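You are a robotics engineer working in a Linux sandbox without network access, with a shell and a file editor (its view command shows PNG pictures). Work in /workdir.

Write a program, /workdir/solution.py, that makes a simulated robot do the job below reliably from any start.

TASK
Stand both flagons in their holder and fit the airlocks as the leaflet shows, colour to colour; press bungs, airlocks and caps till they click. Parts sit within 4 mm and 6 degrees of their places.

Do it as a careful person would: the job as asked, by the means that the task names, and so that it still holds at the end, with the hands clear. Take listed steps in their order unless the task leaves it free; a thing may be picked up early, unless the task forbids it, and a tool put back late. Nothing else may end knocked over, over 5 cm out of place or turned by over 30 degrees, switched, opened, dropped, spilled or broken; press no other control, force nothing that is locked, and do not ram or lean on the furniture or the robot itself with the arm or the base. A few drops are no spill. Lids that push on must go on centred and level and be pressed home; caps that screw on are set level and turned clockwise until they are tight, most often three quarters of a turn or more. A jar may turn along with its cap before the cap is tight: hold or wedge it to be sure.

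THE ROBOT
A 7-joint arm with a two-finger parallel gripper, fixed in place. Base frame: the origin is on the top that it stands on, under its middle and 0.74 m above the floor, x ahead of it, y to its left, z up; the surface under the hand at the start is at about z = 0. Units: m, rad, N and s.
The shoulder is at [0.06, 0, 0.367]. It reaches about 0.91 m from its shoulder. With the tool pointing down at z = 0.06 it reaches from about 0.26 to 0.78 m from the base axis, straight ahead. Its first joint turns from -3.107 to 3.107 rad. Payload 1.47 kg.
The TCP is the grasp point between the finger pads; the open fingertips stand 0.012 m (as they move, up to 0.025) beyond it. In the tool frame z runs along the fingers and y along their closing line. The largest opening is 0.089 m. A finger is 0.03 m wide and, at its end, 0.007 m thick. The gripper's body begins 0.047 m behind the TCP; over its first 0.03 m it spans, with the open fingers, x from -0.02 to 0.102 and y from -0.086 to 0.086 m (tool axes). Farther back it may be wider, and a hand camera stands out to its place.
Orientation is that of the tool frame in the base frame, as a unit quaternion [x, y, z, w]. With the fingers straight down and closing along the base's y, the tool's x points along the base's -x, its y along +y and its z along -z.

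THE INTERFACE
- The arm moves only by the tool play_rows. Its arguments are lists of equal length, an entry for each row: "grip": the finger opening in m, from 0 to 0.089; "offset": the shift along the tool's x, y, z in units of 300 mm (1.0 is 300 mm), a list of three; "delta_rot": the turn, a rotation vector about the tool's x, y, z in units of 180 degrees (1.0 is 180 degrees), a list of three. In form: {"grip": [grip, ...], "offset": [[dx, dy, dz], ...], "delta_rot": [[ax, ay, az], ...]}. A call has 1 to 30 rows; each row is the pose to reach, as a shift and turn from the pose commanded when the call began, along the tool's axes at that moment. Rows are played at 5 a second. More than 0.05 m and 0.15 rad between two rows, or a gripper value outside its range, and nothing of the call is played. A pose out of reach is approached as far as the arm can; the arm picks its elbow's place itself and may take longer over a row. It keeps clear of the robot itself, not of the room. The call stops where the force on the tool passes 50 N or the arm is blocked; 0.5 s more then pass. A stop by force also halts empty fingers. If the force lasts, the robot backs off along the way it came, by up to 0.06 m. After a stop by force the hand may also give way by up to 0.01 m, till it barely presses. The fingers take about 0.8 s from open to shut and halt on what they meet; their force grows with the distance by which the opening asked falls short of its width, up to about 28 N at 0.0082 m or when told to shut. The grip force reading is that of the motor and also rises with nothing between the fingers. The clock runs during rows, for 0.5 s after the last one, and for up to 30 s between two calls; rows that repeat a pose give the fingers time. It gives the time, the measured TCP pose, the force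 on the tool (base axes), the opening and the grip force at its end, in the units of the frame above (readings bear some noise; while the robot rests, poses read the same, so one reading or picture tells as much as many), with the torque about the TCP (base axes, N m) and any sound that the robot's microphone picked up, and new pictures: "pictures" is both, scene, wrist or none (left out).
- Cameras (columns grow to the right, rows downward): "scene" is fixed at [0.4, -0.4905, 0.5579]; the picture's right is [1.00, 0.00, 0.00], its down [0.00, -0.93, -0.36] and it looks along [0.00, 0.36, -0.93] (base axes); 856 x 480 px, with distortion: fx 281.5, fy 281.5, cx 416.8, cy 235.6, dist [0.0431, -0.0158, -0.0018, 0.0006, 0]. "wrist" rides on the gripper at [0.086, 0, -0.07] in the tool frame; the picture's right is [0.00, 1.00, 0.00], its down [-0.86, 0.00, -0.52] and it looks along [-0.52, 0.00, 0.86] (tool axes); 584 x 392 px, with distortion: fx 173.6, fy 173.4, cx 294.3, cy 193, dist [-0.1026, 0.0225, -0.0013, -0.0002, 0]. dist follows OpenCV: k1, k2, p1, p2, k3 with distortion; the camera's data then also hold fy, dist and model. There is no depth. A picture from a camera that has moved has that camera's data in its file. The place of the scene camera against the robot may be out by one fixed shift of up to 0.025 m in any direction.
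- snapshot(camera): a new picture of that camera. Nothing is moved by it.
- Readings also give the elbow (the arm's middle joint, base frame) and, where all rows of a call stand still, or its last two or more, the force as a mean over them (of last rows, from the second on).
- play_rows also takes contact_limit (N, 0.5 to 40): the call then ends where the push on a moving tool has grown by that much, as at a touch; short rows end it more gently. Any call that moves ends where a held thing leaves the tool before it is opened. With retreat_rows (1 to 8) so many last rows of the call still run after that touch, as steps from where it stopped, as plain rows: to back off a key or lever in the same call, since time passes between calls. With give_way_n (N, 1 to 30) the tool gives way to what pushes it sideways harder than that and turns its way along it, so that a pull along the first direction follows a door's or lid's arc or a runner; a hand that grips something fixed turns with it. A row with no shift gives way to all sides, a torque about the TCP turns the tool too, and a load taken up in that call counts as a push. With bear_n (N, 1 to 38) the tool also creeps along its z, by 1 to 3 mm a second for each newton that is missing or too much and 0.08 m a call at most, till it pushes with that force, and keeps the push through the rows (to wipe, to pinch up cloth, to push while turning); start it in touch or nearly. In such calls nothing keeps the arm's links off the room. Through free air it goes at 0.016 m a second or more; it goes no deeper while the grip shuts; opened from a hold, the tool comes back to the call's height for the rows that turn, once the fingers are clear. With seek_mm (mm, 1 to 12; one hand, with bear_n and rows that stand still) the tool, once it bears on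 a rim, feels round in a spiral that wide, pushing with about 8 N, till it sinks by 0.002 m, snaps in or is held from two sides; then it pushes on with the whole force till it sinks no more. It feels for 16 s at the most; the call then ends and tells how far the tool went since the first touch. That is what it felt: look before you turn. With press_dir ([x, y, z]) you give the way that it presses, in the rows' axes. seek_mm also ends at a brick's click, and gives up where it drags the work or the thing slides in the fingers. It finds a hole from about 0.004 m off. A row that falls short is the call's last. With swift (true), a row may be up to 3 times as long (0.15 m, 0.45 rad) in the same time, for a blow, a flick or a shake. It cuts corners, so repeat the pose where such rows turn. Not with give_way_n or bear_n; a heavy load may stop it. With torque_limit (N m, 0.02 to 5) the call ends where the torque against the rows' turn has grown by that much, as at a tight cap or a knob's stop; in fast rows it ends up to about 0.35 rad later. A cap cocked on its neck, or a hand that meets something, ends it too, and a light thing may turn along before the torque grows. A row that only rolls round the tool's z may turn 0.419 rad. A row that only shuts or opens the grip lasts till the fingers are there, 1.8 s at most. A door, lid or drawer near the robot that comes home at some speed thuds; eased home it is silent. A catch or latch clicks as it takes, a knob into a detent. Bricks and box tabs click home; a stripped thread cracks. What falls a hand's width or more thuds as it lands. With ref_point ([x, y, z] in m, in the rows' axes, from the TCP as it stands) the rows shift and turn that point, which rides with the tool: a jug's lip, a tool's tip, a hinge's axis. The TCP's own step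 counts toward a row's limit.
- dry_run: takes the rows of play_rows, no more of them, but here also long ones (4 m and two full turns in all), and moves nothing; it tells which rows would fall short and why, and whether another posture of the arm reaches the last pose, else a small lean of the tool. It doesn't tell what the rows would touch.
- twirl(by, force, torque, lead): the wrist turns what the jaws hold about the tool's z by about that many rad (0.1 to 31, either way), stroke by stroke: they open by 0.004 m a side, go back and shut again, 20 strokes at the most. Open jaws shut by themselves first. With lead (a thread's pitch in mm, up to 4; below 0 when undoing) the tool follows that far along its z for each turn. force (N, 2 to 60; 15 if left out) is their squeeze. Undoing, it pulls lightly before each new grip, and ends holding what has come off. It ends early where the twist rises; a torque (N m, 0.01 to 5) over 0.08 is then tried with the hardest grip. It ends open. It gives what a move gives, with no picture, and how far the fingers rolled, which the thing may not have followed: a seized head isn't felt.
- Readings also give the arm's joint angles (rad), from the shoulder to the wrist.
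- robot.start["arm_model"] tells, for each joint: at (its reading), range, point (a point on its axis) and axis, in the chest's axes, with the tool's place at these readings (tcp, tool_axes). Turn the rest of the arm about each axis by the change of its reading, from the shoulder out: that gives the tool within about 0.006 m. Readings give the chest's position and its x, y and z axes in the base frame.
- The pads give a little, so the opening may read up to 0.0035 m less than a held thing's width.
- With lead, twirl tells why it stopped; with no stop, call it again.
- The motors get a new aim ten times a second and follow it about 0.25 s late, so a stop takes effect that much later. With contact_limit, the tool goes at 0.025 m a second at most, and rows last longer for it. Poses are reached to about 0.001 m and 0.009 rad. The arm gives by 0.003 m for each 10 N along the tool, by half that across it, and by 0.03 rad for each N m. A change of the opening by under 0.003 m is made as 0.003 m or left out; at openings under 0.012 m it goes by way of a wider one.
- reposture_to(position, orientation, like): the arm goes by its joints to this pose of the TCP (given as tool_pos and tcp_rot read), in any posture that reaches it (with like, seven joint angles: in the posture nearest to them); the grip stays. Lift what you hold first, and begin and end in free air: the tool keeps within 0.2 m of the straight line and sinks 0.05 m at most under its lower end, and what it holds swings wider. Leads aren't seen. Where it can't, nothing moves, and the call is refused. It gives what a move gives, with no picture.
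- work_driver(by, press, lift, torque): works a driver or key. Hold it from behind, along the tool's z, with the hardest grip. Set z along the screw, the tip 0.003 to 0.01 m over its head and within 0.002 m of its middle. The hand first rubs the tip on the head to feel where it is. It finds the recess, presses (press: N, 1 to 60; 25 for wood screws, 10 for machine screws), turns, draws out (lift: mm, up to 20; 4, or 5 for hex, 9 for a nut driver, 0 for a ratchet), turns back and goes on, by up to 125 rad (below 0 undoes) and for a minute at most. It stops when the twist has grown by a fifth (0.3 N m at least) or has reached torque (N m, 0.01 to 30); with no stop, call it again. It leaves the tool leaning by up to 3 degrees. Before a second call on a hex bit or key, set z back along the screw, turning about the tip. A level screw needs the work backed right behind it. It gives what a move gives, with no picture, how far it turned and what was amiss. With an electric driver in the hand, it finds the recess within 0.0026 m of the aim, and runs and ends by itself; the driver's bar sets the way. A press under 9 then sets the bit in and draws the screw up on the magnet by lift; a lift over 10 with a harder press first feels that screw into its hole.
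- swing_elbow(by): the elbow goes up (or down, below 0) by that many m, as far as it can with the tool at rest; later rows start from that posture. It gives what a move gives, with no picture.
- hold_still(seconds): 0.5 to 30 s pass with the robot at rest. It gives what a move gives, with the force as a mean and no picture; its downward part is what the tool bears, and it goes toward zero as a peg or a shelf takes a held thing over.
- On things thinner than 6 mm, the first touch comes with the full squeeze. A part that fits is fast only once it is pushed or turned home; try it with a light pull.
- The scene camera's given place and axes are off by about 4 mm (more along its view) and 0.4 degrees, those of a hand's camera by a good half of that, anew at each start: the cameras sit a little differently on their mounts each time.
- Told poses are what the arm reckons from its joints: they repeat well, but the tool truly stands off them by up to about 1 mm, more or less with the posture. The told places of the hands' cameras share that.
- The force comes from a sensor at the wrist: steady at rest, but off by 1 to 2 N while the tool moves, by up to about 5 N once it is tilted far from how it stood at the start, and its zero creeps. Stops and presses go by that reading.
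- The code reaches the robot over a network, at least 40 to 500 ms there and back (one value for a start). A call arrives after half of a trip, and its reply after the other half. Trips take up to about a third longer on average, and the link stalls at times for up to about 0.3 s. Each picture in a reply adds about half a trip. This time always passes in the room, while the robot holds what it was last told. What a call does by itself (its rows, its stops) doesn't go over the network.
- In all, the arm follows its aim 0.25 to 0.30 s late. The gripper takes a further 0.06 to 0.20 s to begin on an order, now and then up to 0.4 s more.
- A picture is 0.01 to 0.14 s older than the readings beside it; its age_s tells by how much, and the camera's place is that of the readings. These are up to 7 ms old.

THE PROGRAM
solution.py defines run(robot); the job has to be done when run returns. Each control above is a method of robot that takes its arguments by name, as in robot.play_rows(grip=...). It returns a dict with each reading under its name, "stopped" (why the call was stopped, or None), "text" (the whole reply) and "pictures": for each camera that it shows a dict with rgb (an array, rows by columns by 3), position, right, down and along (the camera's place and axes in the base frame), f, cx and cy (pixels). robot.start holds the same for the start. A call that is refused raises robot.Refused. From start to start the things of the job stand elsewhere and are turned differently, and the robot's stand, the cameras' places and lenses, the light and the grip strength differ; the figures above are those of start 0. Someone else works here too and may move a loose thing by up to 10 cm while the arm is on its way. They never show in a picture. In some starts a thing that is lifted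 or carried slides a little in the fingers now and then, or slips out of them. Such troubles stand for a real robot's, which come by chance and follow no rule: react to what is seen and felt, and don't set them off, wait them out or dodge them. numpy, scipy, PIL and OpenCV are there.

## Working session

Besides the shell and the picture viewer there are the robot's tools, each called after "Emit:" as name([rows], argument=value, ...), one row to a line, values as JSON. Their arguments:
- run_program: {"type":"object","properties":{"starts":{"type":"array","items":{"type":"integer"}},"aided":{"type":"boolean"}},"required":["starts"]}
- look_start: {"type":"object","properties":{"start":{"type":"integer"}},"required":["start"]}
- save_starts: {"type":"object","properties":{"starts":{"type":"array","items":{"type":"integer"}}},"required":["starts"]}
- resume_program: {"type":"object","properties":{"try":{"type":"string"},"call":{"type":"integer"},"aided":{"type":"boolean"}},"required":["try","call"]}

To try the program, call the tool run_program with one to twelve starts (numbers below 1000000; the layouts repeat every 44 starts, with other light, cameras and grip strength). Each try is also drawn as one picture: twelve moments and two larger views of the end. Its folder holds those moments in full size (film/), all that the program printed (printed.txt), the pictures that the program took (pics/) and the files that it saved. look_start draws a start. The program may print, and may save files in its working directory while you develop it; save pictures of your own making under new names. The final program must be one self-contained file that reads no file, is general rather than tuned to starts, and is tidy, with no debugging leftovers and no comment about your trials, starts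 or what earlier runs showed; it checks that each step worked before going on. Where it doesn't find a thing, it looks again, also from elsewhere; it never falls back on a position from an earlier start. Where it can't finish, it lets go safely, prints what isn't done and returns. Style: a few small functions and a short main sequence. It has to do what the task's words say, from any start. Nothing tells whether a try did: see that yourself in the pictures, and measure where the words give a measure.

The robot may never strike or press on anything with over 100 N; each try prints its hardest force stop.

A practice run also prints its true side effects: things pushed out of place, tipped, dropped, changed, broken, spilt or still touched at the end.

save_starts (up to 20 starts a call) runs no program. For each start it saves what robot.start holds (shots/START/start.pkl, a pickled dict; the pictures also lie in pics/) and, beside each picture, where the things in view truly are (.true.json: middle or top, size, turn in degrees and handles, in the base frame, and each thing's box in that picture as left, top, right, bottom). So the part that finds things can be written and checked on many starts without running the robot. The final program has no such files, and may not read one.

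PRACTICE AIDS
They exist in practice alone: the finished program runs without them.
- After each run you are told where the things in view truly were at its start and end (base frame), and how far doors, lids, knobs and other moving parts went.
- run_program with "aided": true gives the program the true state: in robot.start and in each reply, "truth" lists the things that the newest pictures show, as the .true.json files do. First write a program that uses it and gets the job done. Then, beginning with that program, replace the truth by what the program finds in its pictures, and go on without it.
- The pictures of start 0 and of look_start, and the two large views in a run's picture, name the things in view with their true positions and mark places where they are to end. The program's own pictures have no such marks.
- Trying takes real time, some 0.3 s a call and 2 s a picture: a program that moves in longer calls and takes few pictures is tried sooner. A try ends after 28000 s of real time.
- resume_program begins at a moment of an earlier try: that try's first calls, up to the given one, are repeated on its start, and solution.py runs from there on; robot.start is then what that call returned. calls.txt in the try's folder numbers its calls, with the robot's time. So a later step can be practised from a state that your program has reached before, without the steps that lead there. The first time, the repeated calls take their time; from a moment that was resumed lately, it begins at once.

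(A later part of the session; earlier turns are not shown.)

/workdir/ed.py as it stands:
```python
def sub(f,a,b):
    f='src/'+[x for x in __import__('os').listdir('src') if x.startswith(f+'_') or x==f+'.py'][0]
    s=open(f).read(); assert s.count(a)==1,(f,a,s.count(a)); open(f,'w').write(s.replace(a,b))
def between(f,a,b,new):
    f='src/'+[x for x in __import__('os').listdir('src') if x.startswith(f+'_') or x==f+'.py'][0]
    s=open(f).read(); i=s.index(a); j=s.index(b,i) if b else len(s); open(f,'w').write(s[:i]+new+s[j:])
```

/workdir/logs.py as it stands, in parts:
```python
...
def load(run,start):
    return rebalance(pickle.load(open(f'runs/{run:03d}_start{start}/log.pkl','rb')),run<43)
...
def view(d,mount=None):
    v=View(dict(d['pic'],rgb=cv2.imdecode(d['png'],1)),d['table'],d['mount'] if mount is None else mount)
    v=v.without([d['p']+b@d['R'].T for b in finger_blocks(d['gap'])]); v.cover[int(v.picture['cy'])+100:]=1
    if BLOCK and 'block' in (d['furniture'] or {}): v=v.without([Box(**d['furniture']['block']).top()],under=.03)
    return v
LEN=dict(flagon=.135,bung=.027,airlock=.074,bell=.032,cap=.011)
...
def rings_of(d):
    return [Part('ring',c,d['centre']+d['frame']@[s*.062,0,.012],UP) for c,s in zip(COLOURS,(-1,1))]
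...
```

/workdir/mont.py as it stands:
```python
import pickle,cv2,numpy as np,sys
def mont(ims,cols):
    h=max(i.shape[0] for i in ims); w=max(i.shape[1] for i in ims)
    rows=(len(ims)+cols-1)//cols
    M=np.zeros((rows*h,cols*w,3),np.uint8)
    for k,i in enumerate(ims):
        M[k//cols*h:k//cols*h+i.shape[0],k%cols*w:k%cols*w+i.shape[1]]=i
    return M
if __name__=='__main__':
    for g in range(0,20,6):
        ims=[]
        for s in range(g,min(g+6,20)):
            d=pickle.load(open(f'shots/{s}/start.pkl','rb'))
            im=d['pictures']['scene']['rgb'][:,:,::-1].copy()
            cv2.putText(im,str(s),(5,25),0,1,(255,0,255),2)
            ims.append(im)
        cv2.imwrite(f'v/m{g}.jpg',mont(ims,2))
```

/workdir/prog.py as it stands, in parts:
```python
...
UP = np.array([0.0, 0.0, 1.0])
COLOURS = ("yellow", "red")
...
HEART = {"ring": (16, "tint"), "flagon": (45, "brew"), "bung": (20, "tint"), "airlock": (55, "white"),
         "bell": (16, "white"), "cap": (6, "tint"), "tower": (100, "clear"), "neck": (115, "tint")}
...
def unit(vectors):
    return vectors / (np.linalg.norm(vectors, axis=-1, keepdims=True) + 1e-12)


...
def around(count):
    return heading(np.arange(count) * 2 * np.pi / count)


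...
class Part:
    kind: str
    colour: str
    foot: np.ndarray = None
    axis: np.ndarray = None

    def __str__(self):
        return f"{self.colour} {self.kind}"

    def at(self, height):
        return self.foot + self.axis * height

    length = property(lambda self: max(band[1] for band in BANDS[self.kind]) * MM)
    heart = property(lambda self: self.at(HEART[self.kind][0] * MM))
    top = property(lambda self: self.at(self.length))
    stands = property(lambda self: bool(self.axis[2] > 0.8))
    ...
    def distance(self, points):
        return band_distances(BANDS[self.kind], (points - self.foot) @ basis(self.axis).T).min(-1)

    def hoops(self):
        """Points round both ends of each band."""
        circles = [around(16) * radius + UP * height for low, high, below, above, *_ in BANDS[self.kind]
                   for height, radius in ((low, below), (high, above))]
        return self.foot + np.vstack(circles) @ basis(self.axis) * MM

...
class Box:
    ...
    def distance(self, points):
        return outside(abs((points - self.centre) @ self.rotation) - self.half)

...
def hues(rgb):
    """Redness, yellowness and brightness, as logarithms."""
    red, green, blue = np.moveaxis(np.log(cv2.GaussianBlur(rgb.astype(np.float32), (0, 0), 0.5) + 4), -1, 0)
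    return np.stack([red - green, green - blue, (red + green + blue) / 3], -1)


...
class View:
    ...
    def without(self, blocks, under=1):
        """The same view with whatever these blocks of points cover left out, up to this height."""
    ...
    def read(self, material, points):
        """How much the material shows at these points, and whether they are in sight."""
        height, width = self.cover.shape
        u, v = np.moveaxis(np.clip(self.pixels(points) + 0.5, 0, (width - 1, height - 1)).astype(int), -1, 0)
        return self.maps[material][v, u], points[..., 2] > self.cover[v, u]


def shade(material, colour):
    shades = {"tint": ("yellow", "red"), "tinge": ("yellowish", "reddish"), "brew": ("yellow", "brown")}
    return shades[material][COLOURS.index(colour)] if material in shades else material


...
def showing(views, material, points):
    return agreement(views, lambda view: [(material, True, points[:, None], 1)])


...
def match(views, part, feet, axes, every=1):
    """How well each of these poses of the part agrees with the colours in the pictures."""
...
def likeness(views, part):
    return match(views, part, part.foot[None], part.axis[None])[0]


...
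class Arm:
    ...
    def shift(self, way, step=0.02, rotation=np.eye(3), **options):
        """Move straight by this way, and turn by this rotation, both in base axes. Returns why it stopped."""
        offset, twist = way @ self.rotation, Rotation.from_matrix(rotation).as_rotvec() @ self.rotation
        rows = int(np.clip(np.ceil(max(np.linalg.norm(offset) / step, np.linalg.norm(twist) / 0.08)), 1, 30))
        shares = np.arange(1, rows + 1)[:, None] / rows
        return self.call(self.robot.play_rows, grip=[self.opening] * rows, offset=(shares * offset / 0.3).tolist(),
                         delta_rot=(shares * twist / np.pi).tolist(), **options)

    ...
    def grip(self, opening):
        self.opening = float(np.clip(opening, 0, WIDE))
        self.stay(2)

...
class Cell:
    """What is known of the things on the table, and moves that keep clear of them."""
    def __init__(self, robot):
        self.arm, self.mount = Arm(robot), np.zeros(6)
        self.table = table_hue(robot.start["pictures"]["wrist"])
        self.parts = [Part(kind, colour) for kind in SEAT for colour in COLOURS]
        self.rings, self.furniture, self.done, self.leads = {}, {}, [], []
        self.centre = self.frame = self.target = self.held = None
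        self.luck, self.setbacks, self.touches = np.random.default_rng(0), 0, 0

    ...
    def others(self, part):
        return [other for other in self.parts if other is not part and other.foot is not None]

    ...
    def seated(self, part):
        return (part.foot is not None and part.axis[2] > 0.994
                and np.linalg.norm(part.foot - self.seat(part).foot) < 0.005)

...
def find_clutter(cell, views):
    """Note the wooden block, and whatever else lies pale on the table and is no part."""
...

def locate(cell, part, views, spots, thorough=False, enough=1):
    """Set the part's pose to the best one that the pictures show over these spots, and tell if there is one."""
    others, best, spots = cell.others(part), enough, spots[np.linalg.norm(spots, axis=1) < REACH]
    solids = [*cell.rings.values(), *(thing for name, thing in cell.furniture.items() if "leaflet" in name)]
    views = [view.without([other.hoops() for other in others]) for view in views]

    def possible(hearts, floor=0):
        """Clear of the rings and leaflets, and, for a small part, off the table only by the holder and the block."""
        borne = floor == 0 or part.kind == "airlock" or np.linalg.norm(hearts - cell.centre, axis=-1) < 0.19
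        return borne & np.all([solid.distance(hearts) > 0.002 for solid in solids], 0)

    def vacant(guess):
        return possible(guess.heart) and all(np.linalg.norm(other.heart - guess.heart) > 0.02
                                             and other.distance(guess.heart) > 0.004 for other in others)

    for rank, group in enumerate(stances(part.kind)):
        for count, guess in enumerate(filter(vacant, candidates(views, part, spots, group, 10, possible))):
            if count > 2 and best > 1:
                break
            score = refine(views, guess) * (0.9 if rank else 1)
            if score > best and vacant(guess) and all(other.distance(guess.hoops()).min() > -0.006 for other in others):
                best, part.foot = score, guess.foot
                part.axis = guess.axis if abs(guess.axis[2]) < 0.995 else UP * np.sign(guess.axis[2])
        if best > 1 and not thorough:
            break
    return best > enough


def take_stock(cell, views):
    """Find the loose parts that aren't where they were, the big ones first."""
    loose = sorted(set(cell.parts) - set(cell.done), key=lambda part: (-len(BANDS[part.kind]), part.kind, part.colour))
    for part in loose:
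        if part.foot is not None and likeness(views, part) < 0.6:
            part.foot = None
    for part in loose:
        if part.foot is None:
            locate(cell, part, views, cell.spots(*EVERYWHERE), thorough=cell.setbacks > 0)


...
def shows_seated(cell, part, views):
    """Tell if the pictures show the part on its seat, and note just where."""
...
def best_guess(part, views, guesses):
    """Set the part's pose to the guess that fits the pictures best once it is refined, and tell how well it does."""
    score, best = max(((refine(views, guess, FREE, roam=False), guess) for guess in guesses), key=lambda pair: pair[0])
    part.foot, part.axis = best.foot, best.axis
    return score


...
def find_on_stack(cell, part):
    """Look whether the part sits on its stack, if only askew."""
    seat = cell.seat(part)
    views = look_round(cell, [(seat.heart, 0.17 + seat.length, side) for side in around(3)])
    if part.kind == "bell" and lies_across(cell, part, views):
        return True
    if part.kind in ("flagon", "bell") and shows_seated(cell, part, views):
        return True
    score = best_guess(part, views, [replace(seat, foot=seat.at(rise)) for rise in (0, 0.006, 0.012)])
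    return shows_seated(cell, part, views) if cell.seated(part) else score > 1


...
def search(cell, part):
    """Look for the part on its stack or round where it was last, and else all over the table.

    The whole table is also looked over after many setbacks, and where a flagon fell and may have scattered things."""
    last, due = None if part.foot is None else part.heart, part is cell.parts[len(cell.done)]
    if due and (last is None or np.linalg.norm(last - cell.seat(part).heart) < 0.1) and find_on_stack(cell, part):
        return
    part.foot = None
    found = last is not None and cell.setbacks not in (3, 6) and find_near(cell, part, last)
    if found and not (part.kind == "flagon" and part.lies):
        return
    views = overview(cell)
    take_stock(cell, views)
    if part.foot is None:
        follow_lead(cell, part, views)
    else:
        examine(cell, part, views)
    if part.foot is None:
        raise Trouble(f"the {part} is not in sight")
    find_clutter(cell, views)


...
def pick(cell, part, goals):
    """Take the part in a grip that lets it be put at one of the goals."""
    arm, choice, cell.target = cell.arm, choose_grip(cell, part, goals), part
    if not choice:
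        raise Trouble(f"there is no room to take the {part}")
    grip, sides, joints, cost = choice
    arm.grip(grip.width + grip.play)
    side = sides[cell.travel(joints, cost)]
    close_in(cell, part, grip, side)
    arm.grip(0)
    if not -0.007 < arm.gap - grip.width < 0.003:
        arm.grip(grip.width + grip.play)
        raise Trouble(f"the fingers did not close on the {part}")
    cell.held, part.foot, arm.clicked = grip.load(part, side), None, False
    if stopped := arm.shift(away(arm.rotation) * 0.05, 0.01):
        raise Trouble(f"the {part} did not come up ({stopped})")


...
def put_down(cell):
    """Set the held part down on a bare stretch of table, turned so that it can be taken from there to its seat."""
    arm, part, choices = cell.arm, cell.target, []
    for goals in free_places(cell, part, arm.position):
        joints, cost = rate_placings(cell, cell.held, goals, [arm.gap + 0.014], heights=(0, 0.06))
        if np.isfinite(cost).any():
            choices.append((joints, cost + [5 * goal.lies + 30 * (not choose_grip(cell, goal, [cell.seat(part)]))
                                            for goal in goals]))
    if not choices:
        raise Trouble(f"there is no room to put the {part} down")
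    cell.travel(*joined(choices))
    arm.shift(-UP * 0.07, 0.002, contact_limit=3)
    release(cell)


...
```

```bash
cd /workdir; cat > t36.py <<'E'
from logs import *
import re
R={}
for f in sorted(glob.glob('runs/0[34]*/trace.txt')):
    run=int(f[5:8]); s=int(f.split('start')[1].split('/')[0])
    if run<40 or run in (46,47): continue
    T=open(f).read().splitlines(); B=None
    for i,l in enumerate(T):
        m=re.match(r'search (\w+) (bell|cap|bung) ok \[(.*?)\] \[(.*?)\] (?:err \[(.*?)\])?',l)
        if not m: continue
        foot=np.array(m[3].split(),float)/1e3
        if foot[2]>.1: continue
        if B is None:
            L=load(run,s); I=[i for i,d in enumerate(L) if d['tag'][-1]=='overview'][:8]; d=L[I[-1]+1]
            P=[Part(**p) for p in d['parts'] if p['foot'] is not None]
            B=[view(L[i],d['mount']).without([p.hoops() for p in P]) for i in I]
        err=np.linalg.norm(np.array(m[5].split(),float)) if m[5] else -1
        p=Part(m[2],m[1],foot,unit(np.array(m[4].split(),float)))
        mat=shade(HEART[p.kind][1],p.colour)
        R.setdefault((m[2],'true' if 0<=err<10 else 'FALSE' if err>0 else '?'),[]).append((round(likeness(B,p),2),round(showing(B,mat,p.heart[None])[0],2))+((((p.heart-d['centre'])@d['frame']*1e3).round().tolist(),) if err>=10 else ()))
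for k in sorted(R): print(k,sorted(R[k])[::-1][:14])
E
python3 t36.py | sed 's/np.float64//g; s/np.float32//g; s/(\([0-9.]*\))/\1/g'
```

```text
('bell', 'FALSE') [(0.8, 0.98, [-366.0, 125.0, 16.0]), (0.75, 0.87, [-389.0, 136.0, 11.0]), (0.73, 0.99, [-126.0, -1.0, 16.0]), (0.73, 0.92, [-126.0, 0.0, 16.0]), (0.7, 0.94, [-427.0, -347.0, 15.0]), (0.68, 0.98, [-390.0, 135.0, 14.0]), (0.66, 0.99, [-381.0, 135.0, 14.0]), (0.64, 0.99, [-386.0, 134.0, 14.0]), (0.64, 0.97, [-466.0, 386.0, 12.0]), (0.64, 0.67, [-126.0, -1.0, 16.0]), (0.63, 0.67, [-126.0, -0.0, 16.0]), (0.47, 0.41, [-256.0, 371.0, 16.0])]
('bell', 'true') [(0.8, 0.96), (0.68, 0.84), (0.11, 0.02), (0.09, 0.01), (0.08, 0.01), (0.08, 0.01), (0.07, 0.01), (0.06, 0.0), (0.06, 0.0), (0.05, 0.0), (0.05, 0.0), (0.05, 0.0), (0.05, 0.0), (0.05, 0.0)]
('bung', 'true') [(0.13, 0.25), (0.06, 0.01), (0.06, 0.0), (0.03, 0.01), (0.03, 0.0)]
('cap', '?') [(0.71, 0.99), (0.18, 0.0), (0.11, 0.01), (0.08, 0.01), (0.05, 0.0), (0.05, 0.0), (0.05, 0.0), (0.05, 0.0), (0.05, 0.0)]
('cap', 'FALSE') [(0.3, 0.0, [-67.0, -15.0, 6.0])]
('cap', 'true') [(0.11, 0.01), (0.1, 0.25), (0.1, 0.01), (0.09, 0.01), (0.08, 0.01), (0.08, 0.01), (0.08, 0.01), (0.08, 0.01), (0.08, 0.01), (0.08, 0.01), (0.08, 0.01), (0.08, 0.01), (0.08, 0.01), (0.07, 0.01)]
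```

```bash
cd /workdir; python3 - <<'E'
from ed import *
sub('a','''    axis: np.ndarray = None

''','''    axis: np.ndarray = None
    handled: bool = False

''')
sub('e','self.rings, self.furniture, self.done, self.leads = {}, {}, [], []','self.rings, self.furniture, self.done, self.leads, self.backdrop = {}, {}, [], [], []')
sub('f','''    solids = [*cell.rings.values(), *(thing for name, thing in cell.furniture.items() if "leaflet" in name)]
''','''    solids = [*cell.rings.values(), *(box for name, box in cell.furniture.items() if name not in ("block", "clutter"))]
''')
sub('f','''        """Clear of the rings and leaflets, and, for a small part, off the table only by the holder and the block."""
        borne = floor == 0 or part.kind == "airlock" or np.linalg.norm(hearts - cell.centre, axis=-1) < 0.19
        return borne & np.all([solid.distance(hearts) > 0.002 for solid in solids], 0)

    def vacant(guess):
        return possible(guess.heart) and all(np.linalg.norm(other.heart - guess.heart) > 0.02
                                             and other.distance(guess.heart) > 0.004 for other in others)
''','''        """Clear of solid things, and, for a small part, off the table only by the holder and the block."""
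        borne = floor == 0 or part.kind == "airlock" or np.linalg.norm(hearts - cell.centre, axis=-1) < 0.19
        return borne & ~lookalike(cell, part, hearts) & np.all([solid.distance(hearts) > 0.002 for solid in solids], 0)

    def vacant(guess):
        return possible(guess.heart[None])[0] and all(np.linalg.norm(other.heart - guess.heart) > 0.02
                                                      and other.distance(guess.heart) > 0.004 for other in others)
''')
sub('f','''def locate(cell,''','''def lookalike(cell, part, hearts):
    """For each point: whether something like the part showed there while the part itself was elsewhere."""
    return part.handled & (showing(cell.backdrop or [], shade(HEART[part.kind][1], part.colour), hearts) > 0.5)


def locate(cell,''')
sub('f','''    return part.handled & (showing(cell.backdrop or [], shade(HEART[part.kind][1], part.colour), hearts) > 0.5)
''','''    if part.kind == "flagon" or not part.handled:
        return np.zeros(len(hearts), bool)
    return showing(cell.backdrop, shade(HEART[part.kind][1], part.colour), hearts) > 0.5
''')
sub('f','''    take_stock(cell, views)
    find_clutter(cell, views)


def shows''','''    take_stock(cell, views)
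    find_clutter(cell, views)
    cell.backdrop = [view.without([part.hoops() for part in cell.others(None)]) for view in views]


def shows''')
sub('g','cell.held, part.foot, arm.clicked = grip.load(part, side), None, False','cell.held, part.foot, part.handled, arm.clicked = grip.load(part, side), None, True, False')
sub('f','np.linalg.norm(last - cell.seat(part).heart) < 0.1) and','np.linalg.norm((last - cell.seat(part).heart)[:2]) < 0.1) and')
sub('f','''    score = best_guess(part, views, [replace(seat, foot=seat.at(rise)) for rise in (0, 0.006, 0.012)])
''','''    upright = [replace(seat, foot=seat.at(rise)) for rise in (0, 0.006, 0.012)]
    askew = [replace(seat, foot=seat.at(0.008) - side * 0.004, axis=unit(UP + side / 2)) for side in around(6)]
    score = best_guess(part, views, upright + askew * (part.kind in ("bung", "cap")))
''')
sub('g','[arm.gap + 0.014], heights=(0, 0.06))','[arm.gap + 0.014], heights=(0.008, 0.06))')
sub('g','arm.shift(-UP * 0.07, 0.002, contact_limit=3)','arm.shift(-UP * 0.07, 0.002, contact_limit=3)')
E
cat src/[a-z]_*.py > prog.py; awk 'length>120' prog.py
cat > t37.py <<'E'
"on-stack recognition over all logged find_on_stack looks"
from logs import *
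import sys,re
for f in sorted(glob.glob('runs/0[34]*/log.pkl')):
    run=int(f[5:8]); s=int(f.split('start')[1].split('/')[0])
    if run<int(sys.argv[1]) or run==46: continue
    if '!!' not in open(f[:-7]+'trace.txt').read(): continue
    L=load(run,s); I=[i for i,d in enumerate(L) if d['tag'][-1]=='find_on_stack']
    while I:
        G=[I.pop(0)]
        while I and I[0]==G[-1]+1 and len(G)<3: G.append(I.pop(0))
        d=L[G[0]]; P=[Part(**p) for p in d['parts']]; part=P[len(d['done'])]
        if part.kind not in sys.argv[2:]: continue
        cell=Cell.__new__(Cell); cell.rings=dict(zip(COLOURS,rings_of(d))); cell.done=[P[k] for k in d['done']]
        seat=cell.seat(part); V=[view(L[i]) for i in G]; prog.look_round=lambda *a:V; prog.examine=lambda *a:True
        X=[x for i in G for x in L[i]['truth'] or [] if x['name'].endswith(part.kind) and np.linalg.norm(x['centre']-seat.heart)<.05]
        r=find_on_stack(cell,part)
        print(run,s,G[0],part,'truth',X and (X[0]['centre'][2],X[0]['tilt']),'->',r,*(['seated' if cell.seated(part) else 'askew',round(np.degrees(np.arccos(part.axis[2]))),X and ((part.at(LEN[part.kind]/2)-X[0]['centre'])*1e3).round(1)] if r else []),flush=True)
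E
python3 t37.py 48 bung cap bell
```

```text
48 105589 32 yellow bung truth (0.148, 0) -> True seated 0 [ 0.9 -0.8 -1.5]
48 105589 39 red bung truth (0.148, 0) -> True askew 12 [-1.7  0.6  1.5]
48 105589 56 yellow bell truth (0.196, 0) -> True seated 0 [-2.6 -1.2  0. ]
48 105589 76 red bell truth [] -> False
48 105589 103 red bell truth [] -> False
48 105589 147 red bell truth [] -> False
48 338897 19 yellow bung truth (0.148, 0) -> True seated 0 [ 0.7  0.5 -1.5]
48 338897 26 red bung truth (0.148, 0) -> True seated 0 [ 0.7  0.9 -1.5]
48 338897 73 yellow bell truth (0.196, 0) -> True seated 0 [ 2.2 -1.   0. ]
48 338897 79 red bell truth (0.196, 0) -> True seated 0 [-1.7 -0.4  0. ]
48 338897 85 yellow cap truth [] -> False
48 338897 135 red cap truth [] -> False
48 456236 19 yellow bung truth (0.155, 29) -> True askew 28 [0.6 0.7 2.5]
48 456236 33 yellow bung truth (0.155, 29) -> True askew 29 [0.5 0.9 1.9]
48 456236 57 red bung truth (0.148, 0) -> True askew 14 [-2.7  0.8  2.5]
48 701228 24 yellow bung truth (0.148, 0) -> True seated 0 [-0.1 -0.6 -1.5]
48 701228 31 red bung truth [] -> False
48 701228 72 yellow bell truth (0.196, 0) -> True seated 0 [4.4 3.  0. ]
48 701228 78 red bell truth (0.196, 0) -> True seated 0 [ 0.2 -0.5  0. ]
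48 701228 84 yellow cap truth [] -> False
48 701228 115 red cap truth [] -> False
48 72497 19 yellow bung truth (0.148, 0) -> True seated 0 [ 1.1  0.5 -1.5]
48 72497 26 red bung truth (0.148, 0) -> True seated 0 [ 0.   0.2 -1.5]
48 72497 76 red bell truth (0.196, 0) -> True seated 0 [ 1.  -0.4  0. ]
48 72497 83 yellow cap truth [] -> False
48 72497 137 red cap truth [] -> False
48 793037 24 yellow bung truth (0.156, 31) -> True askew 29 [ 0.2 -1.1  0.6]
48 793037 34 red bung truth (0.156, 30) -> True askew 26 [-0.6 -0.6 -0.1]
48 793037 59 yellow bell truth [] -> False
48 793037 96 red bell truth (0.196, 0) -> True seated 0 [3.2 1.2 0. ]
48 793037 102 yellow cap truth [] -> False
48 793037 143 red cap truth (0.216, 22) -> True askew 27 [-0.3 -0.6  1.7]
48 838385 19 yellow bung truth (0.154, 25) -> True askew 22 [ 1.3 -0.6  0.6]
48 838385 29 red bung truth (0.156, 31) -> True askew 28 [-0.  -1.   0.3]
48 838385 87 yellow bell truth [] -> False
48 838385 119 yellow bell truth [] -> False
48 964888 19 yellow bung truth (0.148, 0) -> True seated 0 [ 1.9 -0.5 -1.5]
48 964888 26 red bung truth (0.148, 0) -> True seated 0 [ 1.1  0.3 -1.5]
48 964888 101 red bell truth (0.196, 0) -> True seated 0 [-1.7  0.9  0. ]
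48 964888 107 yellow cap truth [] -> False
```

```bash
cd /workdir; cp t37.py t38.py; python3 - <<'E'
s=open('t38.py').read(); i=s.index("        r=find_on_stack")
s=s[:i]+'''        if not X: continue
        up=[replace(seat, foot=seat.at(rise)) for rise in (0, 0.006, 0.012)]
        ask=[replace(seat, foot=seat.at(0.008) - side * 0.004, axis=unit(UP + side / 2)) for side in around(6)]
        o=[]
        for G_ in (up,ask):
            sc=best_guess(part,V,G_); o+=[round(sc,2),round(np.degrees(np.arccos(part.axis[2]))),cell.seated(part),'|']
        print(run,s,G[0],part,'truth',X[0]['centre'][2],X[0]['tilt'],'->',*o,'shows',shows_seated(cell,part,V),flush=True)
'''
open('t38.py','w').write(s)
E
python3 t38.py 48 bung cap
```

```text
48 105589 32 yellow bung truth 0.148 0 -> 2.58 1 True | 2.56 6 True | shows True
48 105589 39 red bung truth 0.148 0 -> 3.16 1 True | 3.18 12 False | shows True
48 338897 19 yellow bung truth 0.148 0 -> 2.81 1 True | 2.54 7 False | shows True
48 338897 26 red bung truth 0.148 0 -> 3.01 0 True | 2.94 13 False | shows True
48 456236 19 yellow bung truth 0.155 29 -> 0.91 6 False | 1.71 28 False | shows False
48 456236 33 yellow bung truth 0.155 29 -> 1.07 7 False | 1.5 29 False | shows False
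48 456236 57 red bung truth 0.148 0 -> 2.47 3 True | 2.48 14 False | shows True
48 701228 24 yellow bung truth 0.148 0 -> 2.57 2 True | 2.41 9 False | shows True
48 72497 19 yellow bung truth 0.148 0 -> 2.41 1 True | 2.23 7 False | shows True
48 72497 26 red bung truth 0.148 0 -> 2.94 2 True | 2.65 17 False | shows True
48 793037 24 yellow bung truth 0.156 31 -> 2.05 25 False | 2.17 29 False | shows True
48 793037 34 red bung truth 0.156 30 -> 1.53 15 False | 2.23 26 False | shows True
48 793037 143 red cap truth 0.216 22 -> 1.58 3 False | 1.96 27 False | shows True
48 838385 19 yellow bung truth 0.154 25 -> 2.44 20 False | 2.55 22 False | shows False
48 838385 29 red bung truth 0.156 31 -> 1.84 12 False | 2.76 28 False | shows False
48 964888 19 yellow bung truth 0.148 0 -> 2.66 1 True | 2.45 6 True | shows True
48 964888 26 red bung truth 0.148 0 -> 2.96 2 True | 2.62 11 False | shows True
```

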